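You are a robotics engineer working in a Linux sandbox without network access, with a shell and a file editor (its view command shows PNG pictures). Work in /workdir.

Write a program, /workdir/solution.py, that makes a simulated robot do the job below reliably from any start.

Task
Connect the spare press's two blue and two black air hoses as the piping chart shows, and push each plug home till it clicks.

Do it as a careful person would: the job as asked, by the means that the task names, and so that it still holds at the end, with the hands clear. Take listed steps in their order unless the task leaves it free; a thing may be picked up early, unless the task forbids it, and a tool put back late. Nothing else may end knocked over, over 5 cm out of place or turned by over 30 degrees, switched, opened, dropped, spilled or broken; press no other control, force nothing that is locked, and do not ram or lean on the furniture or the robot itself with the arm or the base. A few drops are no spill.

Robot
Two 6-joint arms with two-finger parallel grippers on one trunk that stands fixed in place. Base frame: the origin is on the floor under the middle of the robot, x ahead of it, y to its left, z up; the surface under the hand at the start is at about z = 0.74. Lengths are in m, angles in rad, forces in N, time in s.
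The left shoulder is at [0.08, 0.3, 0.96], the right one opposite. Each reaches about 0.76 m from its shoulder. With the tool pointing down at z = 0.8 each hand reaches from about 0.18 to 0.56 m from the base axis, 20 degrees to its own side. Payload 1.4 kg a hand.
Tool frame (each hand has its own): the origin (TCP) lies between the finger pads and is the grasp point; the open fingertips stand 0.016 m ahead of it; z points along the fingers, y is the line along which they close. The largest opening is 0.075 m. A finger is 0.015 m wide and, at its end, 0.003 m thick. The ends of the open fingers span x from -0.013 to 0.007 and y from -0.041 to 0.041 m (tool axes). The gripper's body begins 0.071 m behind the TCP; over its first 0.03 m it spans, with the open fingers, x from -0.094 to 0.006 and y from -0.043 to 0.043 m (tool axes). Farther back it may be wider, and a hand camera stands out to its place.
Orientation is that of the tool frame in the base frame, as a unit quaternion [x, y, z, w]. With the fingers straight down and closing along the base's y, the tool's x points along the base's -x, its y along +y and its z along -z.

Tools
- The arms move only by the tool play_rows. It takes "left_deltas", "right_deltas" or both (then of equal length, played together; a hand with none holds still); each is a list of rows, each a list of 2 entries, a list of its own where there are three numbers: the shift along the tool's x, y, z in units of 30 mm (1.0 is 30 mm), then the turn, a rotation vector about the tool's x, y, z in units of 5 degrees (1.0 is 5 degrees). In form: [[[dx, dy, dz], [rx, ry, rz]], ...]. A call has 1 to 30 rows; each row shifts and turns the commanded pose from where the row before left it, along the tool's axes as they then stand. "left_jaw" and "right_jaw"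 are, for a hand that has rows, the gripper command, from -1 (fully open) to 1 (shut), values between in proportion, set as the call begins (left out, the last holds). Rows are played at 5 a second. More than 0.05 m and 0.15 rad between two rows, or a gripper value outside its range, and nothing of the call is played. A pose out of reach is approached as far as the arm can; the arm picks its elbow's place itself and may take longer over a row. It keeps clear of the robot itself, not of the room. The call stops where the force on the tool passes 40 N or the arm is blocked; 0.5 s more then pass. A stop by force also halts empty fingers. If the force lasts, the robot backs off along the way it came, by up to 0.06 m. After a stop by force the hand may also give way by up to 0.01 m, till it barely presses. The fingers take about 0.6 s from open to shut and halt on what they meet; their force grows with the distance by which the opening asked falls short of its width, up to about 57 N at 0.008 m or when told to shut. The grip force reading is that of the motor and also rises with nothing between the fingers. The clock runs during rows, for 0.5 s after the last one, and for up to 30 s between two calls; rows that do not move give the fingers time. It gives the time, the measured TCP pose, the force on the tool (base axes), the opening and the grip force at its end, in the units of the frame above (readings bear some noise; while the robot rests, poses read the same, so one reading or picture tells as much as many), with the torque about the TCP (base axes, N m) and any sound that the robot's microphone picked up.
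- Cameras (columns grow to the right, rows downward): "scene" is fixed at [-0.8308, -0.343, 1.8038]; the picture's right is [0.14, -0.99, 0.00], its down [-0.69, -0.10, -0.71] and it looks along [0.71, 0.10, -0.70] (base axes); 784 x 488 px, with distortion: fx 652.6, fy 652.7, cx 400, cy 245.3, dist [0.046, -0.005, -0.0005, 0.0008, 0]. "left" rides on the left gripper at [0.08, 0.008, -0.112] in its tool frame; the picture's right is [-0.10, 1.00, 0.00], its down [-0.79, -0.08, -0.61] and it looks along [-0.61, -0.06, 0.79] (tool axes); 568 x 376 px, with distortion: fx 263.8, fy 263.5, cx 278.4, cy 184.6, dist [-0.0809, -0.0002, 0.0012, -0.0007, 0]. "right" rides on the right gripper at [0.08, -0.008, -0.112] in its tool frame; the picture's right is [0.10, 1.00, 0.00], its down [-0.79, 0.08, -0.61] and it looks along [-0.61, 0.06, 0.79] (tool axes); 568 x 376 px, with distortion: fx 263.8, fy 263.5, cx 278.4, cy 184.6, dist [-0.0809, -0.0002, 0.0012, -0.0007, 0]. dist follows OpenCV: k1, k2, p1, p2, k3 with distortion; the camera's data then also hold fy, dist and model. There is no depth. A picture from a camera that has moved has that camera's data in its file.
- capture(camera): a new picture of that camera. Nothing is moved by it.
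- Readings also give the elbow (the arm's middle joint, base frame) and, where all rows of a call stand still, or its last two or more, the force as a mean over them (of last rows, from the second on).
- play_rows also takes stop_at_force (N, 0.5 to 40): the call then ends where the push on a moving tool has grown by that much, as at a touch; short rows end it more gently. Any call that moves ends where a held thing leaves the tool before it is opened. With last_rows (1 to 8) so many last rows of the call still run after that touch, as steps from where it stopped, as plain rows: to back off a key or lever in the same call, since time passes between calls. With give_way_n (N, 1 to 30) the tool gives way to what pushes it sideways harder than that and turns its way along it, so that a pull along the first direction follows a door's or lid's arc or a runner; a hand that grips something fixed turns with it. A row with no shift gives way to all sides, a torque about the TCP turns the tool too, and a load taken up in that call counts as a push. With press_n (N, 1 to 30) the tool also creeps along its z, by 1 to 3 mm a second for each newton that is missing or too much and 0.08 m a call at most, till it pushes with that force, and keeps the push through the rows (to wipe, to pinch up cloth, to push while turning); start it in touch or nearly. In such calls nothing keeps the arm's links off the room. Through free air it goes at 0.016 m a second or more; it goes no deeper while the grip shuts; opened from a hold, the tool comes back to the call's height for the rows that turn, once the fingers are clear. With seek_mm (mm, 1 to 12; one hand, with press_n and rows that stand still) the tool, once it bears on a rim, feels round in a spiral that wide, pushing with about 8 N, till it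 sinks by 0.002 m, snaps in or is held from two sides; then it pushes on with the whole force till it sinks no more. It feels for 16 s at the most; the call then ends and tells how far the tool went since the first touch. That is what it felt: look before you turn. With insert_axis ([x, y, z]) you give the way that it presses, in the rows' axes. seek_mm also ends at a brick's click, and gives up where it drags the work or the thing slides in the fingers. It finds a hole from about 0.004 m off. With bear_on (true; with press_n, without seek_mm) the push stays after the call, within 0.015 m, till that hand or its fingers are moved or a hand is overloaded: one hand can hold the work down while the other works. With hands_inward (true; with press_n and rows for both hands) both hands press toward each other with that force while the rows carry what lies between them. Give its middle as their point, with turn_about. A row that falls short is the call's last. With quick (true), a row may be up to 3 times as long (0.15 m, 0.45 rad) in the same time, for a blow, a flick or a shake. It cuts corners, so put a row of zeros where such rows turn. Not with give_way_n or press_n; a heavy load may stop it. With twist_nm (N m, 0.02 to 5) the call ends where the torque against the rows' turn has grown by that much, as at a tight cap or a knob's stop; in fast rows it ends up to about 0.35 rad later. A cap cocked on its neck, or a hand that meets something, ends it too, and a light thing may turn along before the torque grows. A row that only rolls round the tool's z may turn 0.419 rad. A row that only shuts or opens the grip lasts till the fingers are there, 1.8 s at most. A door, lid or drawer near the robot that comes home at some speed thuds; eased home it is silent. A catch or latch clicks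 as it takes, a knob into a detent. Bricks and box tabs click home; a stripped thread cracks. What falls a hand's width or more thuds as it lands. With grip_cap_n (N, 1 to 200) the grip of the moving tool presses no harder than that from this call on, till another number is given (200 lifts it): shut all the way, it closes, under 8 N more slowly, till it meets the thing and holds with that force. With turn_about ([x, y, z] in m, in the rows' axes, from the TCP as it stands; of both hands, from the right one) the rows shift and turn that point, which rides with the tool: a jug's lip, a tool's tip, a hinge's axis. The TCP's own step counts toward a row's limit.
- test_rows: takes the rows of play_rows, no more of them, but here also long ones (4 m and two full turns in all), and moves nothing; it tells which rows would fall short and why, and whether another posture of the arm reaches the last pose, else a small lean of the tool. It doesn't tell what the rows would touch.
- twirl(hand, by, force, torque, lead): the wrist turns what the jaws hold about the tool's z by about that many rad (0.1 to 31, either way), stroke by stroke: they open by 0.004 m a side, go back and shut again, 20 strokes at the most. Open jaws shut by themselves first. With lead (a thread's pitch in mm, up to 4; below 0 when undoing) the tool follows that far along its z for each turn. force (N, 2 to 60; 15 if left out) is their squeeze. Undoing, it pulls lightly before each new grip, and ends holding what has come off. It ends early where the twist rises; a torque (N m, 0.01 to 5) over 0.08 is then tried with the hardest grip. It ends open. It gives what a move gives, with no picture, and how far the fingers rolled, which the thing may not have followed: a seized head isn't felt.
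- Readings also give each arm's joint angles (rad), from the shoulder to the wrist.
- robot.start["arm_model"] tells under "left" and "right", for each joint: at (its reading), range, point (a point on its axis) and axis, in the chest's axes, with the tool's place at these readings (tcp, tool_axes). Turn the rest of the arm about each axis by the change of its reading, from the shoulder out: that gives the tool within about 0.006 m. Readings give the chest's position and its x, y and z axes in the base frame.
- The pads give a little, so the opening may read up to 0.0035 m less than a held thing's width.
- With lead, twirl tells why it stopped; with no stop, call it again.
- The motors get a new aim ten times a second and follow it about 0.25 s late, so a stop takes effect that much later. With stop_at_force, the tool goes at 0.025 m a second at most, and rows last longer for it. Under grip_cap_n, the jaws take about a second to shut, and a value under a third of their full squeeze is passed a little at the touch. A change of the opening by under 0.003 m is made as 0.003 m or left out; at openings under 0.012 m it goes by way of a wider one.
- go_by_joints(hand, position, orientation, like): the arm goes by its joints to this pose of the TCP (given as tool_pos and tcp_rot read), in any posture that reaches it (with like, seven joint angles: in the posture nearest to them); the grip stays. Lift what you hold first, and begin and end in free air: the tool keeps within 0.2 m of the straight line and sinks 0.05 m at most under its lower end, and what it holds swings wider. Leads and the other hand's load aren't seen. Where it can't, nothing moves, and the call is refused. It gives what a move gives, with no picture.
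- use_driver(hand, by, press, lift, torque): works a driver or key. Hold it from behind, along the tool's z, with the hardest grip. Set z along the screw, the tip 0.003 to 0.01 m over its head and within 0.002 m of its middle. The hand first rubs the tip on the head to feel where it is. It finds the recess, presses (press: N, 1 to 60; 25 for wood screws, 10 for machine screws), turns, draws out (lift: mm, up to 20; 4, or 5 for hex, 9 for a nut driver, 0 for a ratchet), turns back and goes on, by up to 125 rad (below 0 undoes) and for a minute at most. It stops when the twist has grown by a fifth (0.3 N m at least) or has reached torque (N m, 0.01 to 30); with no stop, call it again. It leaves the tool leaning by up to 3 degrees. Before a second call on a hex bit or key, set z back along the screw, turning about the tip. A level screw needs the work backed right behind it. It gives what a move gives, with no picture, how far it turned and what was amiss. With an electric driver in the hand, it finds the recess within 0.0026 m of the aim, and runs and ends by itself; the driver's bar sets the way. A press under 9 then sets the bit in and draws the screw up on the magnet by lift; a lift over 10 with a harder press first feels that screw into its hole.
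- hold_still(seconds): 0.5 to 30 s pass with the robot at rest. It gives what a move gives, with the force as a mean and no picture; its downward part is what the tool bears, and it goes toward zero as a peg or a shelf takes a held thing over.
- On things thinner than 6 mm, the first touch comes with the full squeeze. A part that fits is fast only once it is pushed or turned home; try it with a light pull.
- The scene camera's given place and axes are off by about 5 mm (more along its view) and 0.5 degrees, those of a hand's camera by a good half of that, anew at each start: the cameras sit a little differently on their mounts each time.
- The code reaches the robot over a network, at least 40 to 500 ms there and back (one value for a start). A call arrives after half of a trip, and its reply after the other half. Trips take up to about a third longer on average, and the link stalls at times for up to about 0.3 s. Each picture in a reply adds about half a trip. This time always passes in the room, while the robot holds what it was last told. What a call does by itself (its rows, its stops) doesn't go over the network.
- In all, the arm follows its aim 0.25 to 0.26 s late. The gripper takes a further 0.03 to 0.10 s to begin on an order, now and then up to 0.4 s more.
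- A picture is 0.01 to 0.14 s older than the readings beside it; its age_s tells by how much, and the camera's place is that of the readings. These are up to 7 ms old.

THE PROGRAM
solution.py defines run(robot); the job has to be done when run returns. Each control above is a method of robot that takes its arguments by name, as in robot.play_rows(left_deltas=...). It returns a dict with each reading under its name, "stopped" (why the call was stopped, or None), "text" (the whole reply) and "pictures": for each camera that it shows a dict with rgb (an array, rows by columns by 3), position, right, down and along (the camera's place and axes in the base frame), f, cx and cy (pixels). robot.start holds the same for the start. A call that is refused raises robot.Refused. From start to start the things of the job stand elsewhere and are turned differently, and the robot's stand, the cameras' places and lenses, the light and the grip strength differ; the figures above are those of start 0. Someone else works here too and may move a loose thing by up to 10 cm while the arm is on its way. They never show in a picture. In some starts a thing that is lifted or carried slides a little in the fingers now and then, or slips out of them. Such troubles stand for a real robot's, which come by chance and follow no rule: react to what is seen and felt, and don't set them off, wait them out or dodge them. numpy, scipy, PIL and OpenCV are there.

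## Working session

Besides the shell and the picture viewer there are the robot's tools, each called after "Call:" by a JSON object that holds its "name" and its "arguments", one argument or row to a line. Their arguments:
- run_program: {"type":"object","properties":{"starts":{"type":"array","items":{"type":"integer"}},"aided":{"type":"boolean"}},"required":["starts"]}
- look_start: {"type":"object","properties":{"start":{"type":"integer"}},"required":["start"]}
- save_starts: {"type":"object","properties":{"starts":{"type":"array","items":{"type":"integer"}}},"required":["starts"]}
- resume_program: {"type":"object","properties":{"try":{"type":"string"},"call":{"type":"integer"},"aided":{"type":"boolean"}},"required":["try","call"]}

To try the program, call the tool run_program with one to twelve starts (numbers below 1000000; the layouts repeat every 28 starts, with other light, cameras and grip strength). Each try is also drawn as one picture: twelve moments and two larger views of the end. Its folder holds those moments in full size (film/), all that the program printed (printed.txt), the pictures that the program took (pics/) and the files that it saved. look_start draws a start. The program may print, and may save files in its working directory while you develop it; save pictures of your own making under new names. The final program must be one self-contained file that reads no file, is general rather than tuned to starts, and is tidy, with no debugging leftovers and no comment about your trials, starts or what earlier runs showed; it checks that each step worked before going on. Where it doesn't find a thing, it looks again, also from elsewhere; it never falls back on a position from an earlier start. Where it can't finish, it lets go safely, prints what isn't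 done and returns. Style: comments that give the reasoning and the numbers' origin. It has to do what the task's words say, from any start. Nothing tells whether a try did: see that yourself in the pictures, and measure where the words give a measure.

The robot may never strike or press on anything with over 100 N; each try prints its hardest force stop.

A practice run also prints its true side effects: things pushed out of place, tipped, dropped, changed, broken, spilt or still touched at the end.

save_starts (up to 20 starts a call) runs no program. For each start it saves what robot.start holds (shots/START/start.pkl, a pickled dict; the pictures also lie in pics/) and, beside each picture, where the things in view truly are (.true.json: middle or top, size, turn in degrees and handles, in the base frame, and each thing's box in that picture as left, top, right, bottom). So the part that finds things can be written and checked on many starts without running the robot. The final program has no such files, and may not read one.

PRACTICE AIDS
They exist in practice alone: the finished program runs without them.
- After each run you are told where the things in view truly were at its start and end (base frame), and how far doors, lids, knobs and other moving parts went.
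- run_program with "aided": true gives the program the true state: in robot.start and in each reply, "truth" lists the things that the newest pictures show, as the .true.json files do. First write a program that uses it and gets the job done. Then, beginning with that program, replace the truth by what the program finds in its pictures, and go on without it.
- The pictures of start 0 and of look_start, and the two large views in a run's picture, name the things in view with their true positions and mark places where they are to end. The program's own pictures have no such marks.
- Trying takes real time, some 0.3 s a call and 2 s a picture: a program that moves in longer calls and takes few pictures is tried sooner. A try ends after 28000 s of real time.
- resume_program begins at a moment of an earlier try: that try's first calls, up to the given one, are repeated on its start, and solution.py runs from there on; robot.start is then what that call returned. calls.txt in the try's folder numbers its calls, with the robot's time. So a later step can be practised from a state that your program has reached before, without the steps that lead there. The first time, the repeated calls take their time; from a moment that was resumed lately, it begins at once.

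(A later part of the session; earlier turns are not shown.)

```bash
cd /workdir && cat src/50_bench.py
```

```text
# ---------------------------------------------------------------- what stands where

SHOULDERS = np.array([[(0.06 - x, y - half, 0), (0.06 + x, y + half, top)] for y in (-0.3, 0.3)
                      for x, half, top in ((0.046, 0.048, 1.1), (0.03, 0.1, 0.885))])  # as test_rows has them
POSTS = np.array([[(-0.06, -0.06, 0), (0.06, 0.06, 2.0)], *SHOULDERS])  # these can't be passed overhead
# The chart stands somewhere within these, in the press's frame. It leans back at 54 degrees.
CHART_BOXES = np.array([[(-0.27, 0.07 + 0.72 * rise, 0), (0.27, 0.45, rise)] for rise in np.arange(0.015, 0.28, 0.025)])
CELL, CORNER, CELLS = 2.5 * MM, np.array([-0.6, -1.1]), (640, 880)
GRID = np.dstack([*np.moveaxis(CORNER + CELL * np.moveaxis(np.indices(CELLS), 0, -1), -1, 0), np.full(CELLS, LYING_Z)])
TRAVEL_Z = 0.85  # the fingertips then pass over seated plugs and all of the press but its knob


def cells_of(X):
    i = np.clip((X[..., :2] - CORNER) / CELL + 0.5, 0, np.array(CELLS) - 1).astype(int)
    return i[..., 0], i[..., 1]


def behind_platform(plug, camera):
    """Whether the platform hides part of a plug at that frame from the camera, or nearly so."""
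    return hidden_by(PLATFORM[None], apply(plug, patch((-16, 8), (-8, 8))), camera[:3, 3], 8 * MM).any()


def lowest_tip(pose, opening):
    """How high the lowest corner of the fingertips is."""
    return apply(pose, [(x, s * opening / 2, FINGERTIP) for x in (-0.007, FINGER_BACK) for s in (-1, 1)])[:, 2].min()


def hand_points(hand, poses, opening):
    """Points on the underside of the hand and its camera at these frames."""
    z = np.r_[16:-45:-6, -53, -62] * MM
    thick, far = (np.interp(-z, -FINGER[:, 0], FINGER[:, i]) for i in (1, 2))
    far = np.minimum(far, -0.0185 + 0.95 * z)  # the slanting edge as it collides is straight
    points = [np.c_[FINGER_BACK + (far - FINGER_BACK) * k, s * (opening / 2 + thick * (1 - 0.7 * k)), z]
              for s in (-1, 1) for k in (0, 0.5, 1)]
    points.append([(x, y, -0.071) for x in np.linspace(-0.094, 0.006, 5) for y in (-0.05, -0.025, 0, 0.025, 0.05)])
    ball = unit([(x, y, z) for x in (-1, 0, 1) for y in (-1, 0, 1) for z in (0, 1) if x or y or z])
    points += [(0.084, 0, -0.117) + 0.022 * ball, [(0.03, 0, -0.11), (0.05, 0, -0.11)]]
    R, p = poses[..., :3, :3], poses[..., :3, 3]
    # A wrist motor sticks out on the side away from the shoulder.
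    wrist = p - R @ WRIST_TO_TCP
    motor = wrist + 0.11 * level(heading_of(wrist - arm_base(hand))) - 0.04 * UP
    return np.concatenate([np.vstack(points) @ np.swapaxes(R, -1, -2) + p[..., None, :], motor[..., None, :]], -2)


def gaps_to(boxes, X):
    x, y, z = np.moveaxis(X.astype(np.float32), -1, 0)
    for low, high in np.float32(boxes):
        across, along = np.maximum(low[0] - x, x - high[0]), np.maximum(low[1] - y, y - high[1])
        yield np.hypot(across.clip(0), along.clip(0)) + np.maximum(across, along).clip(max=0), z - high[2]


def body_room(hand, q, opening):
    """How far the hand is from the robot's own body, which the robot judges by its readings."""
    points = hand_points(hand, tool_frame(hand, q), opening)
    motor = np.linalg.norm(points - arm_base(hand), axis=-1) - 0.069  # the shoulder's
    return np.min([motor, *(np.maximum(*gap) for gap in gaps_to([PLATFORM, *POSTS], points))], axis=(0, -1))


class Bench:
    """Keeps the press's place and both arms' joint offsets up to date from the pictures (a Kalman filter),
    and knows how high things stand everywhere."""

    UNKNOWNS, PRESS, ARM = 23, slice(20, 23), {'left': slice(0, 10), 'right': slice(10, 20)}

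    def __init__(self, robot):
        self.arms = {hand: Arm(robot, hand) for hand in SIDE}
        self.place = None  # x, y and yaw of the press
        unsure = np.r_[np.array([0.6, 0.9, 0.8, 3, 2, 3]) * DEG, np.array([3, 4, 2]) * MM, 0.4 * DEG]
        self.spread = np.diag(np.r_[unsure, unsure, 0.05, 0.05, 0.2] ** 2)
        self.plugged = set()
        self.chart = None  # the press's frame when it was found: the chart stands behind that
        self.loose, self.failed = [], []  # the plugs on the table, and the grips that have failed
        self.ground = {name: np.zeros(CELLS, np.float32) for name in ('seen', 'table', *COLOURS)}  # as last seen

    @property
    def press(self):
        return frame(spin(2, self.place[2]), (*self.place[:2], TABLE))

    def expect(self, arm):
        """The camera's frame relative to the press, and how that changes with the unknowns."""
        def view(change):
            x, y, yaw = self.place + change[self.PRESS]
            camera = arm.pose_with(arm.error + change[self.ARM[arm.hand]]) @ arm.mount
            return inverse(frame(spin(2, yaw), (x, y, TABLE))) @ camera
        expected = view(np.zeros(self.UNKNOWNS))
        return expected, np.array([untwist(inverse(expected) @ view(1e-5 * e)) for e in np.eye(self.UNKNOWNS)]).T / 1e-5

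    def learn(self, miss, H, noise):
        gain = self.spread @ H.T @ np.linalg.inv(H @ self.spread @ H.T + noise)
        change = gain @ miss
        self.spread -= gain @ H @ self.spread
        self.place = self.place + change[self.PRESS]
        for arm in self.arms.values():
            arm.error = arm.error + change[self.ARM[arm.hand]]

    def doubt_press(self, distance):
        self.spread[self.PRESS, self.PRESS] += np.diag([distance, distance, distance / 0.15]) ** 2

    def press_slid(self, u, distance):
        """Pushed near one end, the press turns about a point beyond its middle, as pictures of it show."""
        self.place = self.place + distance * np.r_[0.5 * self.press[:2, 1], np.sign(u) / 0.4]
        self.doubt_press(0.003 + 0.3 * abs(distance))

    def doubt_arm(self, arm):
        """The offsets change a little with the posture."""
        own = self.ARM[arm.hand]
        self.spread[own, own] += np.diag(np.array([0.02, 0.06, 0.06, 0.15, 0.15, 0.1, 0, 0, 0, 0]) * DEG) ** 2

    def observe(self, arm, shot, search=False):
        """Finds the press in the picture and learns from it. Returns the camera's frame relative to it, or None."""
        unmodelled, fit = spread_of(0.3 * DEG, 1.2 * MM), None
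        if self.place is not None:
            expected, H = self.expect(arm)
            spread = H @ self.spread @ H.T + unmodelled
            fit = fit_press(shot, [expected], expected, 4 * spread, self.plugged)
            in_view = shot.shows(shot.project(PRESS_EDGES.point, expected)).mean()
            search |= in_view > 0.6 and not behind_platform(self.press, shot.pose) and np.linalg.norm(expected[:3, 3]) < 0.45
            if fit is None and in_view > 0.2:
                near = np.random.default_rng(0).multivariate_normal(np.zeros(6), 2 * spread + spread_of(DEG, 4 * MM), 1500)
                fit = fit_press(shot, climb(shot, expected @ twist(near), 30), expected, 25 * spread, self.plugged)
        if fit is None and search:
            starts = search_press(shot)
            fit = fit_press(shot, starts, starts[0], spread_of(5 * DEG, 0.03), self.plugged, 60) if len(starts) else None
            if fit is not None:
                press = shot.pose @ inverse(fit[0])
                if press[2, 2] < np.cos(12 * DEG) or abs(press[2, 3] - TABLE) > 0.05:
                    return None
                self.place = np.r_[press[:2, 3], heading_of(press[:3, 0])]
                self.chart = self.press if self.chart is None else self.chart
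                self.doubt_press(0.03)
        if fit is None:
            return None
        seen, noise = fit[0], np.linalg.inv(fit[1] + np.linalg.inv(spread_of(5 * DEG, 0.03))) + unmodelled
        expected, H = self.expect(arm)
        miss = untwist(inverse(expected) @ seen)
        if miss @ np.linalg.solve(H @ self.spread @ H.T + noise, miss) > 40:
            self.doubt_press(0.01)  # too far off for chance: it has been moved
        self.learn(miss, H, noise)
        shot.pose = arm.pose @ arm.mount
        return seen

    def touched_table(self, arm, surely):
        """Learns from fingertips that rest on the table; unless that is sure, they may rest on a hose."""
        def height(change):
            return lowest_tip(arm.pose_with(arm.error + change[self.ARM[arm.hand]]), arm.opening)
        now = height(np.zeros(self.UNKNOWNS))
        H = np.array([[(height(1e-5 * e) - now) / 1e-5 for e in np.eye(self.UNKNOWNS)]])
        self.doubt_arm(arm)
        if now - TABLE < (9 if surely else 2) * MM + 2 * np.sqrt(H @ self.spread @ H.T):
            self.learn(np.array([TABLE - now]), H, np.eye(1) * (0.5 * MM) ** 2)

    def look(self, arm, search=False):
        shot = arm.look()
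        shot.view = self.observe(arm, shot, search)
        if self.place is not None and arm.held is None:
            self.note_table(shot)
        return shot

    def in_sight(self, shot, X, pose=None):
        """Which points the picture shows, near enough and not behind the press or the platform."""
        pose = shot.pose if pose is None else pose
        eye, back = pose[:3, 3], inverse(self.press)
        seen = shot.shows(shot.project(X, pose)) & (np.linalg.norm(X - eye, axis=1) < min(0.52, 2.4 * (eye[2] - TABLE)))
        seen[seen] = ~hidden_by(PLATFORM[None], X[seen], eye, 4 * MM)
        seen[seen] = ~hidden_by(PRESS_BOXES[1:], apply(back, X[seen]), apply(back, eye), MM)
        return seen

    def note_table(self, shot):
        """Enters what lies on the table in this picture, in place of what was known there."""
        low, high = (cells_of(shot.pose[:3, 3] + d) for d in (-0.42, 0.42))
        window = np.s_[low[0]:high[0], low[1]:high[1]]
        places = GRID[window]
        seen = self.in_sight(shot, places.reshape(-1, 3)).reshape(places.shape[:2])
        uv, ground = shot.project(places[seen]), {}
        for name in ('table', 'metal', *COLOURS):
            ground[name] = np.zeros(seen.shape, np.float32)
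            ground[name][seen] = sample(shot.maps[name], uv)
        for name, known in self.ground.items():
            known[window][seen] = ground[name][seen] if name in ground else 1
        old = [plug for plug in self.loose if not self.in_sight(shot, apply(plug.pose, patch((-32, 0, 30), (-14, 14)))).all()
               and self.ground['table'][cells_of(apply(plug.pose, patch(range(-15, 11, 5), (-5, 0, 5))))].mean() < 0.85]
        # The platform's dark edge may look like a plug's collar.
        new = [plug for plug in spot_plugs(shot, places, ground)
               if not self.is_seated(shot, plug) and not behind_platform(plug.pose, shot.pose)]
        for plug in new:
            same = [other for other in old if other.colour == plug.colour and np.linalg.norm(other.place - plug.place) < 0.03]
            if same:
                old.remove(min(same, key=lambda other: np.linalg.norm(other.place - plug.place)))
        known, self.loose = old + sorted(new, key=lambda plug: plug.score), []
        for colour in COLOURS:  # where there seem to be too many, the newest and clearest are believed
            self.loose += [plug for plug in reversed(known) if plug.colour == colour][:self.unplugged(colour)]

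    def unplugged(self, colour):
        return sum(COLOUR_OF[port] == colour for port in PORT_U if port not in self.plugged)

    def trace(self, plug):
        """Follows the plug's hose over the map, as the best of many smooth paths along its colour.

        Returns the path, and the side of the plug to which the hose bends: 1 for its left, -1 for its right.
        """
        likely = blur(np.maximum(self.ground[plug.colour], 0.25 * (1 - self.ground['table'])), 0.8).clip(0, 0.5)
        paths, start = apply(plug.pose, [[(-TIP, 0, 0)]]), heading_of(-plug.pose[:3, 0])
        headings, scores, turns = np.array([start]), np.zeros(1), np.arange(-28, 29, 7) * DEG
        for along in np.arange(0, HOSE_LENGTH, 0.008) / HOSE_LENGTH:
            parent, turn = np.repeat(np.arange(len(paths)), len(turns)), np.tile(turns, len(paths))
            headings = headings[parent] + turn
            ends = paths[parent, -1] + 0.008 * level(headings)
            stiffness = 0.3 if 0.35 < along < 0.65 else 3  # it bends mostly in the middle
            scores = scores[parent] + sample(likely, ((ends[:, :2] - CORNER) / CELL)[:, ::-1]) - stiffness * turn ** 2
            order = np.argsort(-scores)
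            _, first = np.unique(np.c_[(*cells_of(ends), np.rint(headings / 0.25))][order], axis=0, return_index=True)
            keep = order[np.sort(first)[:600]]
            paths, headings, scores = np.concatenate([paths[parent[keep]], ends[keep, None]], 1), headings[keep], scores[keep]
        best = np.argmax(scores + 2 * np.any([np.linalg.norm(paths[:, -1] - other.place, axis=1) < 0.03 for other in self.loose
                                              if other.colour == plug.colour and other is not plug], axis=0))
        return paths[best], 1 if headings[best] < start else -1

    def stretches(self, colour, path, farthest):
        """Places at which a hose can be pinched, up to that far along the path from its plug."""
        for i in range(round(farthest / 0.008), 4, -2):
            pose = frame(spin(2, heading_of(path[i - 2] - path[i + 2])), path[i])
            beside = apply(pose, patch(range(-24, 5, 4), (-17, -14, -11, -8, 8, 11, 14, 17)))
            if self.ground[colour][cells_of(path[i - 2:i + 3])].mean() > 0.2:
                yield Stretch(colour, pose, path, 0.008 * i, 4 * (1 - self.ground['table'][cells_of(beside)].mean()))

    def forget_hose(self, colour, path):
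        """Takes the hose along this path off the map, as it is about to be moved."""
        gone = [other for other in self.loose if other.colour == colour
                and min(np.linalg.norm(apply(other.pose, (-TIP, 0, 0)) - path[0]) + 0.02, np.linalg.norm(other.place - path[-1])) < 0.03]
        self.loose = [other for other in self.loose if other not in gone]
        hose = np.zeros(CELLS, np.uint8)
        for X in (path, *(apply(other.pose, patch((-20, 20), (0,))) for other in gone)):
            cv2.polylines(hose, [np.c_[cells_of(X)][:, ::-1].astype(np.int32)], False, 1, 7)
        self.ground['table'][hose > 0], self.ground[colour][hose > 0] = 1, 0

    def failures(self, grip):
        """A cost for trying again where a grip has failed, most of all in the same way.

        A hose that could not be pinched may stand off the table for some way.
        """
        return sum(1.5 + ((old.hand, old.flip) == (grip.hand, grip.flip)) + (old.pitch == grip.pitch) for old in self.failed
                   if np.linalg.norm(old.plug.place - grip.plug.place) < (0.06 if old.plug.back and grip.plug.back else 0.015))

    def is_seated(self, shot, plug):
        """Whether what was taken for a plug on the table is one in a port, in the same line of sight."""
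        eye = shot.pose[:3, 3]
        return any(np.linalg.norm(np.cross(apply(self.press, mouth(port) - [0, 0.01, 0]) - eye, unit(plug.place - eye))) < 0.012
                   for port in self.plugged)

    def gaps(self, X, port=None):
        """For each box that the hands must keep off: how far the points lie beside it, and how far above its top.

        The fitting of the port that is being worked on is left out.
        """
        yield from gaps_to([PLATFORM], X)
        if self.place is not None:
            fittings = [[mouth(other) - [RING, 0.04 * (other in self.plugged), PORT_Z], mouth(other) + [RING, 0.013, RING]]
                        for other in PORT_U if other != port]
            now, at_first = apply(inverse(self.press), X), apply(inverse(self.chart), X)
            yield from gaps_to([*PRESS_BOXES, *fittings], now)
            at_first[..., 1] = np.minimum(at_first[..., 1], now[..., 1])  # the chart is behind the press wherever that has slid
            yield from gaps_to(CHART_BOXES, at_first)

    def too_low(self, hand, poses, opening, margin):
        """By how much the hand at these frames has to rise to keep the margin; below 0 where it is clear."""
        return np.max([np.where(beside < margin, margin - above, -1).max(-1)
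                       for beside, above in self.gaps(hand_points(hand, poses, opening))], axis=0)

    def room(self, X, port=None):
        """How far points are from the nearest fixture."""
        return np.min([np.maximum(*gap) for gap in self.gaps(X, port)], axis=0)

    def clearance(self, hand, poses, opening, port=None):
        """How far the hand at these frames is from the nearest fixture; -1 where the arm can't reach."""
        kept, q = np.full(poses.shape[:-2], -1.0), self.arms[hand].angles(poses)
        reached = joint_room(q) > 0.05
        kept[reached] = np.minimum(self.room(hand_points(hand, poses[reached], opening), port).min(-1),
                                   body_room(hand, q[reached], opening))
        return kept

    def route(self, arm, start, goal, opening, height, lane=None):
        """Frames round the shoulder from above the start to above the goal, at that height at least.

        With lane, they keep that far in front of the press's middle while they pass it, and go round
        the platform rather than over it, where a carried hose would stay lying.
        """
        ends = np.array([polar(arm.hand, start), polar(arm.hand, goal)])
        way = np.linspace(*ends, int(np.abs((ends[1] - ends[0]) / [0.06, 0.02, 1, 0.12, 0.12, 0.12]).max()) + 3)
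        if lane is not None:
            detours = np.arange(-0.3, 0.1, 0.005)
            tried = way[1:-1, None] + detours[:, None] * [0, 1, 0, 0, 0, 0]
            tried[..., 2] = np.maximum(tried[..., 2], height)
            poses = from_polar(arm.hand, tried)
            u, v, _ = np.moveaxis(apply(inverse(self.press), poses[..., :3, 3]), -1, 0)
            cost = (np.abs(detours) + 3 * (v + lane - 2 * (np.abs(u) - 0.24).clip(0)).clip(0) + 30 * (0.215 - tried[..., 1]).clip(0)
                    + 10 * self.too_low(arm.hand, poses, opening, 0.018).clip(0))
            way[1:-1, 1] += detours[cost.argmin(1)]
        floor = way[:, 2] + self.too_low(arm.hand, from_polar(arm.hand, way), opening, 0.02 if lane is None else 0.01)
        way[:, 2] = np.maximum(way[:, 2], ndimage.maximum_filter1d(np.maximum(floor, height), 7))
        for _ in range(25):  # up there the arm reaches less far, and the wrist bends down less
            q = arm.angles(from_polar(arm.hand, way))
            way[:, 1] += 0.004 * (body_room(arm.hand, q, opening) < 0.004) - 0.01 * ~(q[:, 2] > JOINT_LOW[2] - 0.05)
            way[:, 4] += 2 * DEG * (q[:, 3] > JOINT_HIGH[3] - 0.06)
        return from_polar(arm.hand, way)

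    def travel(self, arm, goal, opening=None, height=TRAVEL_Z, lane=None, step=0.04):
        """Takes the hand up, round its shoulder and down to the frame."""
        poses = self.route(arm, arm.pose, goal, max(arm.opening, opening or 0), height, lane)
        if poses[0, 2, 3] > arm.pose[2, 3] + 0.005:
            # It rises straight at first, since the fingers may stand between things.
            clear = shifted(arm.pose, min(poses[0, 2, 3] - arm.pose[2, 3], 0.11) * UP)
            rise = np.array([between(arm.pose, clear, 0.25), between(arm.pose, clear, 0.6), between(clear, poses[0], 0.5)])
            arm.follow([*rise[~np.isnan(arm.angles(rise)).any(1)], poses[0]])
        arm.follow(poses[1:], step, opening)
        if poses[-1, 2, 3] > goal[2, 3] + 0.005:
            arm.settle(poses[-1], 0.004, tries=1)
            arm.follow([between(poses[-1], goal, 0.5), goal], 0.015)
        self.doubt_arm(arm)

    def park(self, arm):
        """Puts an arm out of the other's way, if it isn't."""
        if arm.pose[1, 3] * SIDE[arm.hand] < 0.26 or arm.pose[2, 3] < 0.93:
            self.travel(arm, from_polar(arm.hand, np.array([SIDE[arm.hand] * 15 * DEG, 0.23, 0.99, 0, 0, 0])))

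    def use(self, hand):
        self.park(self.arms['left' if hand == 'right' else 'right'])
        return self.arms[hand]
```

```bash
cd /workdir && sed '/^def pulls_for/,/^class Spots/{/^class Spots/!d}' src/60_plan.py
```

```text
# ---------------------------------------------------------------- planning holds

HOME = 0.01  # how deep the nose goes into a port
SEAT_PITCHES = np.array([12, 6, 18, 24, 0]) * DEG  # the best first
HOVER = 0.06  # from so high above its grip the camera sees a plug clear of the fingers
SPREAD = 0.08  # how far apart the plugs of a hose are laid
STAGE = 0.48  # so far out from the press's middle a hose may be laid ready
PULLS = (0.19, 0.22, 0.25)  # how far a plug is drawn to bring its hose out from under the press: as far as the arm can
REGRIP = 3.0  # the cost of one more grip; a finger that has to land on another hose costs about 1.5
DRAGGING = 4.0  # carried by a plug, a loose hose drags its other end along, and there is no telling where that lands


def grip_frame(place, heading, flip, pitch, roll=0.0):
    """The tool's frame round a lying plug, with the fingertips on the table. With flip, the hand faces its hose.

    The fingers hold well back, or their slanting edges would meet the fitting before the plug is home.
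    """
    behind = 3 * MM - 0.01 * pitch if flip else 0.013 - 0.006 * max(pitch, 0)
    p = place - behind * level(np.asarray(heading))
    p[..., 2] = TABLE + FINGERTIP * np.cos(pitch) + FINGER_BACK * np.abs(np.sin(pitch))
    return frame(attitude(heading + flip * np.pi, pitch, roll), p)


def usual_hold(flip, pitch):
    """A plug's frame in tool axes after such a grip."""
    place = np.array([0, 0, LYING_Z])
    return inverse(grip_frame(place, 0.0, flip, pitch)) @ frame(np.eye(3), place)


def drag_way(start, goal):
    """Tool frames from one grip on the table to another, just high enough to pass over hoses."""
    count = int(np.linalg.norm((goal - start)[:3, 3]) / 0.02) + 2
    way = np.array([between(start, goal, share) for share in np.linspace(0, 1, count)])
    way[:, :3, 3] = np.linspace(start[:3, 3], goal[:3, 3], count) + 0.025 * UP
    return way


def run_in(bench, grip, spots):
    """Tool frames down to each spot, such that the hose trails behind, and by how much their start misses the best one."""
    side, goals = grip.plug.side, grip.frame(spots)[..., None, :, :]
    if side:  # the other leg touches down first, and would lie crossed under this one if the hand came straight in
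        slope = np.array([(0.15, side * SPREAD, 0.24), (0.14, side * SPREAD, 0.18), (0.08, side * SPREAD / 3, 0.1), (0.02, 0, 0.03)])
    else:
        slope = np.array([(-0.1, 0, 0.17), (-0.09, 0, 0.09), (-0.06, 0, 0.04), (-0.02, 0, 0.02)])
    best = shifted(goals, slope @ np.swapaxes(spots[..., :3, :3], -1, -2))
    runs = bench.arms[grip.hand].within_reach(best)
    for _ in range(4):  # a shorter run, where the hand has no room for all of it
        tight = (bench.clearance(grip.hand, runs, 0.014) < 0.012).any(-1)
        runs[..., :2, 3] += 0.5 * tight[..., None, None] * (goals - runs)[..., :2, 3]
    runs = bench.arms[grip.hand].within_reach(runs)
    return runs, np.linalg.norm((runs - best)[..., 0, :3, 3], axis=-1)


def work_zone(bench, X, limit):
    """Which points lie in front of and beside one end of the press, out to that limit along it."""
    u, v, _ = np.moveaxis(apply(inverse(bench.press), X), -1, 0)
    return (0 < u / limit) & (u / limit < 1) & (-0.3 < v) & (v < 0.04)


def port_frame(port, depth):
    """A plug's frame in the press's, with its tip that far inside the port."""
    return frame(spin(2, np.pi / 2), mouth(port) + np.multiply.outer(np.asarray(depth) - TIP, [0, 1, 0]))


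def shows_plug(shot, port, colour):
    """Whether the picture shows a plug of that colour home in the port; None if it doesn't show the place."""
    if shot.view is None:
        return None
    home, eye = port_frame(port, HOME), shot.view[:3, 3]
    collar = apply(home, patch((-15, -12.5, -10), (-2.5, 0, 2.5))) + unit((eye - home[:3, 3]) * [1, 0, 1]) * 5 * MM
    uv, whole = shot.project(collar, shot.view), shot.project(apply(home, patch((-30, -15, 0), (0,))), shot.view)
    if (not shot.shows(whole).all() or np.linalg.norm(eye - home[:3, 3]) > 0.42 or hidden_by(PRESS_BOXES, collar, eye, 2 * MM).any()
            or hidden_by(PLATFORM[None], apply(shot.pose @ inverse(shot.view), collar), shot.pose[:3, 3], 0.01).any()):
        return None
    # At an empty port neither figure passes 0.3.
    return sample(shot.maps[colour], uv).mean() > 0.3 and fit_plug(shot, colour, shot.view, home, PINCHED, (2, 1.5))[1] > 0.3


def seat_room(bench, hand, port, pitch):
    """The hand's clearance while it seats a plug; below 0 if it can't."""
    held = usual_hold(0, pitch)
    poses = bench.press @ port_frame(port, [-0.005, 0]) @ inverse(held)
    q = bench.arms[hand].angles(poses[-1])
    if joint_room(q) < 0.06 or not bench.arms[hand].angles(shifted(poses[0], HOVER * UP))[2] > JOINT_LOW[2]:
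        return -1
    aim = q + jacobian(hand, q, held[:3, 3]).T @ bench.press[:3, 1] * 22 / STIFFNESS
    return bench.clearance(hand, poses, 0.014, port).min() if joint_room(aim + [0, 0, 0.15, 0, 0, 0]) > 0.03 else -1


def seaters(bench, port):
    """The hands and pitches that can seat a plug in the port, each with a cost."""
    ways = {}
    for hand in SIDE:
        # Far from the shoulder and across its line, the wrist gives more under the push.
        offset = apply(inverse(bench.press), arm_base(hand)) - mouth(port)
        awkward = 3 * max(np.hypot(*offset[:2]) - 0.42, 0) + 0.4 * abs(offset[0] / np.hypot(*offset[:2]))
        for i, pitch in enumerate(SEAT_PITCHES):
            room = seat_room(bench, hand, port, pitch)
            if room > 0.001:
                plug = bench.press @ port_frame(port, 0)
                blind = behind_platform(plug, plug @ inverse(usual_hold(0, pitch)) @ bench.arms[hand].mount)
                ways[hand, pitch] = awkward + 0.1 * i + tightness(room) + 0.7 * blind
    return ways


def tightness(room):
    """A cost for coming that near to a fixture. The platform's place is known to about 5 mm."""
    return np.where(room > 0.001, 1.5 * rescale(room, 0.016, 0) ** 2, np.inf)


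def strain(q, slack):
    """A cost for joints that come within slack of their ends. Nearly stretched, the arm also sags and follows badly."""
    elbow = np.nan_to_num(q[..., 2])
    return np.where(elbow > 0.8, rescale(joint_room(q), slack, 0.05) + 2 * rescale(elbow, 1.2, 0.8), np.inf)


class Grip:
    """A way to take a plug."""

    def __init__(self, plug, hand, flip, pitch, roll):
        self.plug, self.hand, self.flip, self.pitch, self.roll = plug, hand, flip, pitch, roll

    def frame(self, pose, aside=0.0):
        return grip_frame(pose[..., :3, 3] + aside * pose[..., :3, 1], heading_of(pose[..., :3, 0]), self.flip, self.pitch, self.roll)


def grips_for(bench, plug):
    """Every way to take the plug that keeps the hand clear, with its cost."""
    opening, aside = plug.faces[0] - plug.faces[1], np.mean(plug.faces)
    for hand in SIDE:
        for flip in (0, 1):
            grips = [Grip(plug, hand, flip, pitch, roll) for pitch in (*SEAT_PITCHES, -10 * DEG)
                     for roll in (0.0, -10 * DEG, 10 * DEG)]
            poses = np.array([grip.frame(plug.pose, aside) for grip in grips])
            room = np.minimum(*(bench.clearance(hand, shifted(poses, z * UP), opening) for z in (0, HOVER)))
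            for grip, pose, cost in zip(grips, poses, tightness(room) + strain(bench.arms[hand].angles(poses), 0.25)):
                camera = pose @ bench.arms[hand].mount
                if np.isfinite(cost) and not behind_platform(plug.pose, shifted(camera, (HOVER - 0.01) * UP)):
                    yield grip, (cost + np.interp(plug.crowding, (0, 0.75, 2), (0, 1.1, 9)) + 3 * abs(grip.roll) + abs(grip.pitch - SEAT_PITCHES[0])
                                 + 3 * (1 - plug.score) + 0.7 * behind_platform(plug.pose, camera) + bench.failures(grip))


class Spots:
    """Places and headings at which a plug may be laid down, each with a cost.

    anchor is the port that holds the hose's other end, and limits are those of work zones that it has to keep out of.
    """

    def __init__(self, bench, anchor=None, limits=()):
        self.bench, self.anchor, self.limits = bench, anchor, limits
        u, v, turn = (a.ravel() for a in np.meshgrid(np.arange(-0.52, 0.53, 0.04), np.arange(-0.28, 0.17, 0.04),
                                                     np.arange(-180, 180, 15) * DEG))
        frames = bench.press @ frame(spin(2, turn + np.pi / 2), np.c_[u, v, np.full(len(u), LYING_Z - TABLE)])
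        # A loose hose lands as a narrow V about the spot, within some 30 mm of where it is meant to.
        wide = 1 if anchor else 2
        around, leg = patch((-35, 0, 35), wide * np.arange(-30, 31, 15)), patch((-70, -115, -160, -205), wide * np.arange(-20, 21, 20))
        table = np.maximum(bench.ground['table'], 0.6 * (1 - bench.ground['seen']))
        filled = cv2.morphologyEx(table, cv2.MORPH_CLOSE, np.ones((9, 9)))  # as it would be without hoses
        hoses, off = np.minimum(6 * blur(rescale(filled - table, 0.15, 0.6), 8), 1), 1 - blur(filled, 4)
        cost = np.zeros(len(u))
        for points, crossing, lost in ((around, 10, 8), (leg, 3, 5)):  # the costs of finding a hose and no room there
            X = points @ np.swapaxes(frames[:, :3, :3], 1, 2) + frames[:, None, :3, 3]
            cost += (crossing * hoses[cells_of(X)] + lost * np.maximum(off[cells_of(X)], rescale(bench.room(X), 0.03, 0))).mean(1)
            if anchor is None:  # what hangs over the table's edge stays there
                cost += lost * blur(off, 8)[cells_of(X)].max(1)
            for limit in limits:
                cost += 12 * work_zone(bench, X, limit).mean(1)
        if anchor is not None:  # its bend stays in front of that port, and the plug slides back to suit
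            bend_at = apply(bench.press, mouth(anchor) - [0, LEG, 0])
            cost += 60 * (np.linalg.norm(frames[:, :3, 3] - LEG * frames[:, :3, 0] - bend_at, axis=1) - 0.025).clip(0)
        keep = np.argsort(cost)[:2500]
        self.frames, self.cost, self.u, self.v, self.turn = frames[keep], cost[keep], u[keep], v[keep], turn[keep]
        self.known = {}

    def reach(self, hand, flip, pitch, sway=0.0, point=(0, 0, 0)):
        """The cost of having the hand round that point of each spot's frame, if it is turned by up to sway."""
        if (hand, flip, pitch, sway, point) not in self.known:
            costs, places = [], self.frames[:, :3, 3] + self.frames[:, :3, :3] @ point
            for turn in {-sway, sway}:
                poses = grip_frame(places, heading_of(self.frames[:, :3, 0]) + turn, flip, pitch)
                costs.append(tightness(self.bench.clearance(hand, poses, 0.03) - 0.015)
                             + strain(self.bench.arms[hand].angles(poses), 0.4))
            self.known[hand, flip, pitch, sway, point] = np.max(costs, axis=0)
        return self.known[hand, flip, pitch, sway, point]

    def staging(self, port):
        """The cost of each spot as the one from which a plug is taken to the port."""
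        side = np.sign(PORT_U[port])
        hands = {hand for hand, _ in seaters(self.bench, port)} or set(SIDE)
        cost = self.cost + np.min([self.reach(hand, 0, SEAT_PITCHES[0], 25 * DEG) for hand in hands], axis=0)
        if self.anchor is not None:
            return cost
        cost = cost + 0.4 * np.abs(self.turn) + 3 * np.abs(self.v + 0.06) + 5 * np.abs(side * self.u - 0.36)
        return np.where((side * (self.u - PORT_U[port]) > 0.09) & (np.abs(self.turn) < 46 * DEG), cost, np.inf)

    def best(self, grip, port):
        """Where to lay a plug held so, on its way to the port: a frame, and the cost with all further grips."""
        point = (-grip.plug.back, 0 if self.anchor else -grip.plug.side * SPREAD / 2, 0)
        final, here = self.staging(port), self.reach(grip.hand, grip.flip, grip.pitch, 0, point)
        # Failing a staging spot, any spot will do from which another grip reaches one.
        again, later = (0 if self.anchor else -WAIST, 0, 0), 2 if self.limits else np.inf  # by then, the work zones are free
        onward = [self.cost + self.reach(hand, flip, SEAT_PITCHES[0], 25 * DEG, again) + REGRIP
                  + (self.reach(hand, flip, SEAT_PITCHES[0], 0, again) + final).min(initial=later) for hand in SIDE for flip in (0, 1)]
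        total, held = here + np.min([final, *onward], axis=0), self.frames @ frame(np.eye(3), point)
        if self.anchor is not None:
            span = np.linalg.norm(held[:, :3, 3] - apply(self.bench.press, mouth(self.anchor)), axis=1)
            total[span > 0.03 + 0.85 * grip.plug.slack] = np.inf
        order = np.argsort(total)[:40 if self.anchor else 200]
        total, held = total[order], held[order]
        if self.anchor is None:
            total += 15 * run_in(self.bench, grip, held)[1]
        elif grip.plug.back:
            ways = [drag_way(grip.frame(grip.plug.pose), goal) for goal in grip.frame(held)]
            total += [tightness(self.bench.clearance(grip.hand, way, 0.006).min()) for way in ways]
        return held[total.argmin()], total.min() + REGRIP
```

```bash
cd /workdir && cat src/65_hands.py
```

```text
# ---------------------------------------------------------------- handling a plug

HIGH_Z, LOW_Z = 1.03, 0.84  # at the first a hose held at its waist hangs clear of the table, at the second it trails on it
ROCKING = np.array([0, 1, 2, 3, 2, 1, 0, -1, -2, -3, -2, -1, 0]) / 3  # up and down once, in 2.6 s
FIRST_DEPTH = 1.7 * MM  # how deep the tip seems to be when it bears on the port's mouth with 4 N
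LOOKS_FARTHER = 2.3 * MM  # than it is: light and blur make a held plug look thin


class Handling:
    """One hand's dealings with one plug."""

    def __init__(self, bench, grip):
        self.bench, self.grip, self.colour = bench, grip, grip.plug.colour
        self.arm = bench.use(grip.hand)
        self.marks = None  # how the held plug showed when it was taken
        self.seen = np.eye(4)  # the press as the last picture had it, relative to the running estimate
        self.blind = False  # whether the platform hides the port

    def sight(self, known, within):
        """Looks for the plug again. Returns it with its frame fitted finely, and whether it showed."""
        shot = self.bench.look(self.arm)
        close = [plug for plug in self.bench.loose if plug.colour == self.colour and plug.pose[:3, 0] @ known.pose[:3, 0] > 0.7
                 and np.linalg.norm(plug.place - known.place) < within and plug.shot is shot]
        if not close and behind_platform(known.pose, shot.pose):
            return known, True
        plug = min(close, key=lambda plug: np.linalg.norm(plug.place - known.place), default=known)
        pose, found = fit_plug(shot, self.colour, shot.pose, plug.pose, LYING, (4, 3, 2, 1.5) if close else (9, 6, 4, 3, 2, 1.5))
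        if found > 0.4:
            plug.pose = pose
        return plug, bool(close) or found > 0.4

    def touch_down(self, goal):
        """Lowers the hand in small steps till it no longer follows. Returns whether it has met something."""
        arm = self.arm
        for height in np.arange(4, -22, -3.5) * MM:
            for down in (0, 2.5, 5):  # friction alone may hold it up against a few newtons
                before = arm.pose[2, 3]
                arm.follow([shifted(goal, height * UP)], 0.012, free=False, down=down)
                if before - arm.pose[2, 3] > (1.2 + 0.3 * bool(down)) * MM or arm.pose[2, 3] < goal[2, 3] + height + 2.5 * MM:
                    break
            else:
                arm.follow([shifted(goal, (height + MM) * UP)], 0.012, free=False)
                return True
        return False

    def level_plug(self, pose):
        """Takes a plug whose arched hose lifts its tail lightly and presses it flat. Returns its frame in tool axes."""
        arm, slope = self.arm, -pose[2, 0]
        rise = max(RIM[0] * slope + RIM[1] - 0.007, 0)  # it rests on the rim of its barrel
        ray = unit(pose[:3, 3] - (arm.pose @ arm.mount)[:3, 3])
        tail = apply(shifted(pose, ray / ray[2] * rise), (-0.012, 0, 0))
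        lying = frame(spin(2, heading_of(pose[:3, 0])), tail + 0.012 * level(heading_of(pose[:3, 0])))
        arm.settle(shifted(self.grip.frame(lying), (rise + 0.012 * slope) * UP), 1.2 * MM)
        held = inverse(arm.pose) @ lying
        arm.grip(SHUT, 5)
        self.touch_down(self.grip.frame(lying))
        return held

    def take(self):
        bench, arm, grip = self.bench, self.arm, self.grip
        plug = grip.plug
        bench.travel(arm, shifted(grip.frame(plug.pose), HOVER * UP), 0.03)
        plug, showed = self.sight(plug, 0.035)
        if not showed:
            raise Setback('the plug is not where it was')
        grip.plug = plug
        opening, aside = plug.faces[0] - plug.faces[1], np.mean(plug.faces)
        goal = grip.frame(plug.pose, aside)
        if bench.clearance(arm.hand, goal[None], opening)[0] < MM:
            raise Setback('there is no room for the hand')
        arm.follow([shifted(goal, 0.045 * UP), shifted(goal, 0.024 * UP)], 0.015, opening)
        plug, _ = self.sight(plug, 0.015)
        for attempt in range(4):
            if attempt:
                arm.follow([shifted(arm.pose, 0.016 * UP)], 0.012)
            goal = grip.frame(plug.pose, aside)
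            arm.settle(shifted(goal, 0.016 * UP), 1.2 * MM)
            arm.follow([shifted(goal, 0.008 * UP)], 0.012, free=False)
            if not self.touch_down(goal):
                raise Setback('the fingers find no table')
            if bench.room(arm.pose[:3, 3] - 0.01 * UP) > 0.012:
                bench.touched_table(arm, grip.plug.crowding < 0.25)
            plug, _ = self.sight(plug, 0.015)
            miss = untwist(inverse(arm.pose) @ grip.frame(plug.pose, aside))
            if abs(miss[3]) < 2.5 * MM and abs(miss[4]) < 4 * MM and abs(miss[2]) < 10 * DEG and abs(miss[1]) < 6 * DEG:
                break
        bench.forget_hose(self.colour, bench.trace(plug)[0])
        # The plug lies on what the fingertips rest on, which may be other hoses.
        ray = unit(plug.place - (arm.pose @ arm.mount)[:3, 3])
        guess = inverse(arm.pose) @ shifted(plug.pose, ray / ray[2] * (lowest_tip(arm.pose, arm.opening) - TABLE))
        if plug.pose[2, 0] < -np.sin(8 * DEG):
            guess = self.level_plug(arm.pose @ guess)
        arm.grip(SHUT)
        # The pads centre the plug and turn it along themselves.
        along = unit(guess[:3, 0] * [1, 0, 1])
        across = np.array([0, np.sign(guess[1, 1]), 0])
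        arm.held = frame(np.c_[along, across, np.cross(along, across)], guess[:3, 3] * [1, 0, 1])
        if not self.holds:
            raise Setback('the fingers hold no plug, or more than one')
        arm.follow([shifted(arm.pose, z * UP) for z in (0.015, 0.04)], 0.012)

    def measure_hold(self):
        arm = self.arm
        if behind_platform(arm.pose @ arm.held, arm.pose @ arm.mount):
            arm.follow([shifted(arm.pose, 0.04 * UP)], 0.012)
        shot = arm.look()  # out of the hand's deep shadow
        arm.held, found = fit_plug(shot, self.colour, arm.mount, arm.held, PINCHED)
        if found < 0.35:
            raise Setback('the plug does not show in the fingers')
        # Among other hoses it may have lain higher or lower than the fingertips told. Its size in the picture
        # tells its distance only roughly, but shows a gross error.
        by_size = fit_plug(shot, self.colour, arm.mount, arm.held, UNSURE)[0]
        farther = self.ray @ (by_size - arm.held)[:3, 3] - LOOKS_FARTHER
        if abs(farther) > (3.5 if self.grip.plug.crowding > 0.6 else 7) * MM:
            arm.held = shifted(arm.held, farther * self.ray)
        self.note_hold(shot)

    def pinch(self):
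        """Takes the hose itself."""
        bench, arm, grip = self.bench, self.arm, self.grip
        pose, offsets = grip.plug.pose, np.arange(-16, 17)
        bench.travel(arm, shifted(grip.frame(pose), HOVER * UP), 0.026)
        for height in (0.03, 0.012):
            shot = arm.look()
            across = apply(pose, patch(range(-20, 1, 4), offsets) - 3 * MM * UP)
            shown = sample(shot.maps[self.colour], shot.project(across)).reshape(-1, len(offsets)).mean(0)
            shown = ndimage.uniform_filter1d(shown, 5)
            if shown.max() < 0.25:
                raise Setback('the hose is not where it was')
            pose = pose @ frame(np.eye(3), (0, offsets[np.argmax(shown - 0.02 * np.abs(offsets))] * MM, 0))
            arm.settle(shifted(grip.frame(pose), height * UP), 2 * MM)
        self.touch_down(grip.frame(pose))
        arm.grip(SHUT)
        arm.held = usual_hold(grip.flip, grip.pitch)
        if not self.holds:
            raise Setback('the fingers hold no hose, or more than one')

    @property
    def holds(self):
        """Whether the fingers stand as far apart as one plug or one hose is thick, less what the pads give."""
        return 0.002 < self.arm.opening < 0.0085 if self.grip.plug.back else 0.0095 < self.arm.opening < 0.016

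    @property
    def ray(self):
        """From the camera toward the held plug, in tool axes."""
        return unit((self.arm.held - self.arm.mount)[:3, 3])

    @property
    def tip(self):
        return apply(self.arm.held, (TIP, 0, 0))

    @property
    def covers_nose(self):
        """Whether the fingers would meet the fitting, which reaches 3.7 mm above the axis where they lie."""
        edge = apply(inverse(self.arm.held), FINGER[:4, [2, 1, 0]] * [1, 0, 1])
        return np.interp(3.7 * MM, edge[:, 2], edge[:, 0]) > TIP - HOME - 0.5 * MM

    def note_hold(self, shot):
        self.marks = landmarks(shot, self.colour, inverse(self.arm.held) @ self.arm.mount)

    def check_hold(self, shot):
        """Allows for it if the plug has slid in the fingers.

        What lies behind it may mimic one of its edges, so the collar and both flanks have to agree.
        """
        arm = self.arm
        if not self.holds:
            raise Setback('the plug has slipped out')
        if not behind_platform(arm.pose @ arm.held, arm.pose @ arm.mount):
            ahead, *wider = landmarks(shot, self.colour, inverse(arm.held) @ arm.mount) - self.marks
            if abs(ahead) > 1.2 and (-np.sign(ahead) * np.array(wider) > 0.4).all():
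                along = unit(np.cross(np.cross(self.ray, arm.held[:3, 0]), self.ray))
                arm.held = shifted(arm.held, along * ahead / shot.focal[1] * np.linalg.norm((arm.held - arm.mount)[:3, 3]))

    def release(self):
        arm = self.arm
        arm.relax()
        arm.grip(max(arm.opening, 0.012) + 0.011)
        arm.held = None
        arm.follow([shifted(arm.pose, z * UP) for z in (0.01, 0.025, 0.05)], 0.015, free=False)

    def lay(self, spot, high=True):
        """Lays the hose down with what is held at that frame, drawing it in so that the rest trails behind."""
        bench, arm = self.bench, self.arm
        goal, side, (runs, _) = self.grip.frame(spot), self.grip.plug.side, run_in(bench, self.grip, spot)
        runs = runs if high else runs[2:]  # lifted, a trailing hose may catch on the platform
        bench.travel(arm, runs[0], None, HIGH_Z if high else LOW_Z, 0.03 if high and not side else 0.11, 0.03)
        if not self.holds:
            raise Setback('the plug has slipped out')
        arm.follow([*runs[1:], shifted(goal, 0.01 * UP)], 0.015)
        self.touch_down(goal)
        self.release()

    def drag(self, spot):
        """Draws a pinched hose, whose other end is seated, to that frame on a low and straight way, or till it is taut."""
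        arm = self.arm
        for pose in drag_way(arm.pose, self.grip.frame(spot)):
            arm.follow([pose], 0.012, free=False)
            if np.linalg.norm((pose - arm.pose)[:3, 3]) > 0.025:  # about 4 N
                break
        arm.relax()
        self.touch_down(shifted(arm.pose, (self.grip.frame(spot) - arm.pose)[2, 3] * UP))
        self.release()

    def draw_out(self, start, length):
        """Takes the plug to that frame, pulls it that far straight on with as much force as it takes, and lets go."""
        arm, way, force = self.arm, start[:3, 0], 4
        line = shifted(self.grip.frame(start), 0.025 * UP)
        arm.follow([between(arm.pose, line, share) for share in (0.3, 0.6, 1)], 0.015, free=False)
        last = 0
        for _ in range(40):
            stopped = arm.push(line, self.tip, force * way)
            now = way @ (apply(arm.pose, self.tip) - apply(line, self.tip))
            if now > length or force > 23 or stopped or not self.holds:
                break
            force, last = max(force + 2 - 0.2 * (now - last) / MM, 4), now
        arm.relax()
        if now > length - 0.05 and now - last > 0.025:  # when the hose comes free, the hand runs on toward the table's edge
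            now = min(length, PULLS[0]) - 0.02
            arm.follow([shifted(line, now * way)], 0.015, free=False)
        self.touch_down(shifted(line, now * way - 0.025 * UP))
        self.release()

    def depth(self, port, free=True, search=False):
        """The held plug's tip relative to the port's mouth, and the press's frame.

        That is the one of a new picture, or, where the platform hides too much, of the last that showed it.
        """
        bench, arm = self.bench, self.arm
        self.blind = behind_platform(bench.press @ port_frame(port, 0), arm.pose @ arm.mount)
        if search or not self.blind:
            shot = bench.look(arm, search)
            if free:  # at the port, its ring spoils the plug's outline
                self.check_hold(shot)
            if shot.view is not None:
                self.seen = inverse(bench.press) @ arm.pose @ arm.mount @ inverse(shot.view)
            elif search or not free or behind_platform(bench.press @ port_frame('4' if PORT_U[port] > 0 else '1', 0), shot.pose):
                self.blind = True
            else:
                raise Setback('the press is not where it was')
        press = bench.press @ self.seen
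        return apply(inverse(press) @ arm.pose, self.tip) - mouth(port), press

    def line_at(self, port, press):
        """The tool's frame with the tip in the port's mouth, and the way in."""
        return press @ port_frame(port, 0) @ inverse(self.arm.held), press[:3, 1]

    def line_up(self, port, offset):
        """Brings the tip before the port by sight. Returns the tool's frame for the first touch, and the way in."""
        arm = self.arm
        for depth, within in ((-0.005, 1.5 * MM), (-0.004, 0.7 * MM), (-0.003, 0.7 * MM), (-0.003, 1 * MM)):
            tip, press = self.depth(port, depth == -0.005)
            line, way = self.line_at(port, shifted(press, press[:3, :3] @ offset))
            if np.hypot(*(tip - offset)[::2]) < within and tip[1] > -0.0065 and depth > -0.005:
                break
            if self.covers_nose or self.bench.clearance(arm.hand, line[None], 0.014, port)[0] < -5 * MM:
                raise Setback('the plug sits badly in the fingers')
            arm.settle(shifted(line, depth * way), 0.5 * MM, self.tip, 3)
        return line, way

    def feed(self, line, way):
        """Moves along the line till the plug meets something. Returns how far its tip then is beside the line.

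        A push through free air would swing the tip upward.
        """
        arm = self.arm
        for depth in np.arange(-1, 14, 2) * MM:
            goal = shifted(line, depth * way)
            arm.follow([goal], 0.012, free=False)
            miss = apply(goal, self.tip) - apply(arm.pose, self.tip)
            if way @ miss > 2.8 * MM or np.linalg.norm(np.cross(way, miss)) > 3 * MM:
                break
        return np.linalg.norm(np.cross(way, miss))

    def rocking(self, port, angle):
        """Nods up and down by that angle, as far as the hand has room."""
        arm, nods = self.arm, ROCKING * angle
        room = self.bench.clearance(arm.hand, nodded(arm.pose, self.tip, self.bench.press[:3, 1], nods), 0.014, port)
        return nods[room > min(room[0], 0) - 2 * MM]

    def press_home(self, port, snaps, height):
        """Pushes ever harder till the plug snaps in. height is that of its tip while it is straight in the bore.

        A straight plug takes 16 to 18 N, and one cocked by 4 degrees more than the press stands at its ends.
        Its tilt is not known that well, so it is rocked up and down through the straight.
        """
        arm, force, lift, slides = self.arm, 15.0, -0.8, 0
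        tip, press = self.depth(port, False)
        for angle in np.array([4.5, 4.5, 6, 7.5, 9, 9]) * DEG:
            if slides == 2 or abs(tip[0]) > 7 * MM or abs(tip[2]) > 10 * MM:
                return
            # A hand that sinks or rides up cocks the plug in the fingers, so that is countered.
            lift = np.clip(lift - 0.6 * (tip[2] - height) / MM, -4, 3)
            (line, way), start = self.line_at(port, shifted(press, height * UP)), apply(arm.pose, self.tip)
            arm.push(line, self.tip, force * way + lift * UP, self.rocking(port, angle))
            slid = way @ (apply(arm.pose, self.tip) - start) - (arm.snaps > snaps) * HOME / 2
            if slid > 5 * MM:
                self.bench.press_slid(PORT_U[port], slid)
            if arm.snaps > snaps:
                return
            before, (tip, press) = apply(press, mouth(port)), self.depth(port, False)
            moved = way @ (apply(press, mouth(port)) - before) > 4 * MM
            force, slides = force + 1.15 * (not moved), slides + moved

    def before_port(self, port, press, height):
        """The tool's frame with the tip that high above the port and 12 mm before it, or as far as there is room.

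        Within 18 mm of the robot's body the arm stays short of its goal. Nose down, the hand leans less far back.
        """
        arm = self.arm
        gaps, nods = (a.ravel() for a in np.meshgrid(np.arange(12 * MM, 4.5 * MM - height / 2, -MM), np.array([0, 3, 6]) * DEG))
        tips = frame(spin(2, np.pi / 2) @ spin(1, nods), mouth(port) + np.outer(gaps, (0, -1, 0)) + height * UP)
        poses = press @ tips @ frame(np.eye(3), (-TIP, 0, 0)) @ inverse(arm.held)
        got = gaps + np.nan_to_num(body_room(arm.hand, arm.angles(poses), 0.014) - 0.018).clip(max=0)
        room = self.bench.clearance(arm.hand, poses, 0.014, port).clip(max=0.009)
        return poses[np.argmax(3 * room + got.clip(max=0.005) + 0.1 * gaps - 0.025 * nods)]

    def duck(self, anchor):
        """Carries the plug low over the anchor's and dips it beside the cylinder, so that its hose slips under the platform.

        Carried higher all the way, the hose rides up the platform's side and may stay leaning on it.
        Returns whether there was need and room for that.
        """
        bench, arm, side = self.bench, self.arm, np.sign(PORT_U[anchor])
        if bench.room(apply(bench.press, (side * 0.08, -0.18, 0.09))) > 0.05:
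            return False
        v, z = (a.ravel() for a in np.meshgrid(np.arange(-0.1, -0.06, 0.005), np.arange(0.025, 0.06, 0.005)))
        poses = bench.press @ frame(spin(2, np.pi / 2), np.c_[np.full(len(v), side * 0.097), v, z]) @ inverse(arm.held)
        cost = 0.1 * tightness(bench.clearance(arm.hand, poses, 0.014) - 3 * MM) + z
        if np.isfinite(cost.min()):
            bench.travel(arm, poses[cost.argmin()], None, LOW_Z - 0.02, 0.11, 0.025)
        return np.isfinite(cost.min())

    def approach(self, port, ducked):
        """Brings the plug down in front of the port, looking on the way.

        It keeps low if its hose has ducked under the platform, which would else turn it in the fingers.
        """
        bench, arm = self.bench, self.arm
        for top in (0.025 if ducked else 0.05, 0.05, 0.05):
            bench.travel(arm, self.before_port(port, bench.press, top), None, LOW_Z - 0.05 + top, 0.11, 0.025)
            _, press = self.depth(port, search=True)
            if arm.shot.view is not None and np.linalg.norm((self.before_port(port, press, top) - arm.pose)[:3, 3]) < 0.025:
                break
        else:
            raise Setback('the port is not where it was')
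        arm.follow([self.before_port(port, press, z) for z in np.linspace((top + 0.025) / 2, 0.025, 2)], 0.012)
        _, press = self.depth(port)
        arm.follow([self.before_port(port, press, z) for z in (0.012, 0)], 0.012)

    def try_bore(self, port, line, way, wary):
        """Pushes gently, then harder. Returns where the tip is at the first push, and whether it is in the bore."""
        arm = self.arm
        arm.push(line, self.tip, 4 * way)
        first = self.depth(port, False)[0] - [0, 2.5 * MM * self.blind, 0]  # the joints' readings add what the arm bends
        # A tip that stops early is farther from the camera than it seemed, so it is too low, and would be cocked.
        if wary and first[1] < FIRST_DEPTH - (3 if self.blind else 1.2) * MM:
            return first, False
        arm.push(line, self.tip, 11 * way, self.rocking(port, 2.5 * DEG))
        # In the bore it gains 1.6 to 4 mm between these pushes, on the rim 0.6 mm at most.
        return first, self.depth(port, False)[0][1] - first[1] > (1.3 + 4.2 * self.blind) * MM

    def seat(self, port, anchor=None):
        bench, arm = self.bench, self.arm
        self.measure_hold()
        self.approach(port, anchor is not None and self.duck(anchor))
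        snaps = arm.snaps
        for attempt, offset in enumerate(np.array([(0, 0, 0)] * 3 + [(0, 0, 2.5), (0, 0, -2.5), (2, 0, 0), (-2, 0, 0)]) * MM):
            line, way = self.line_up(port, offset)
            first, entered = None, False
            try:
                if self.feed(line, way) < 3 * MM:
                    first, entered = self.try_bore(port, line, way, attempt < 2)
                if entered:
                    self.press_home(port, snaps, np.clip(first[2], -1.5 * MM, 1.5 * MM))
            except Setback as why:
                print(why)
                entered = True
            if arm.snaps > snaps:
                bench.plugged.add(port)
                self.release()
                return
            arm.relax()
            for _ in range(1 + entered):
                arm.follow([shifted(arm.pose, -0.007 * way)], 0.012, free=False)
            if entered:
                break  # the plug has turned in the fingers, so it is gripped anew
            if first is not None:  # where it met the port tells how far from the camera the tip really is
                ray = unit(self.tip - arm.mount[:3, 3])
                arm.held = shifted(arm.held, ray * np.clip((FIRST_DEPTH - first[1]) / (way @ arm.pose[:3, :3] @ ray), -0.01, 0.01))
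                if not behind_platform(arm.pose @ arm.held, arm.pose @ arm.mount):
                    self.note_hold(arm.look())
        raise Setback(f'the plug does not go into port {port}')

    def give_up(self, anchor):
        """After a setback: lays down a plug that is still held, where it can be taken again, and lifts the hand."""
        bench, arm, grip = self.bench, self.arm, self.grip
        arm.relax()
        if arm.held is not None and self.holds and arm.pose[2, 3] > TABLE + 0.03:
            spots = Spots(bench, anchor)
            cost = spots.cost + spots.reach(grip.hand, grip.flip, grip.pitch, 15 * DEG)
            cost = cost + 6 * np.linalg.norm(spots.frames[:, :3, 3] - grip.plug.place, axis=1)
            cost = cost + np.abs(wrap(heading_of(spots.frames[:, :3, 0]) - heading_of(grip.plug.pose[:3, 0])))
            for spot in spots.frames[np.argsort(cost)[[0, 10, 40]]]:
                try:
                    return self.lay(spot, False)
                except Setback:
                    if not self.holds:
                        break
        if arm.held is not None or arm.pose[2, 3] < TRAVEL_Z:
            self.release()
```

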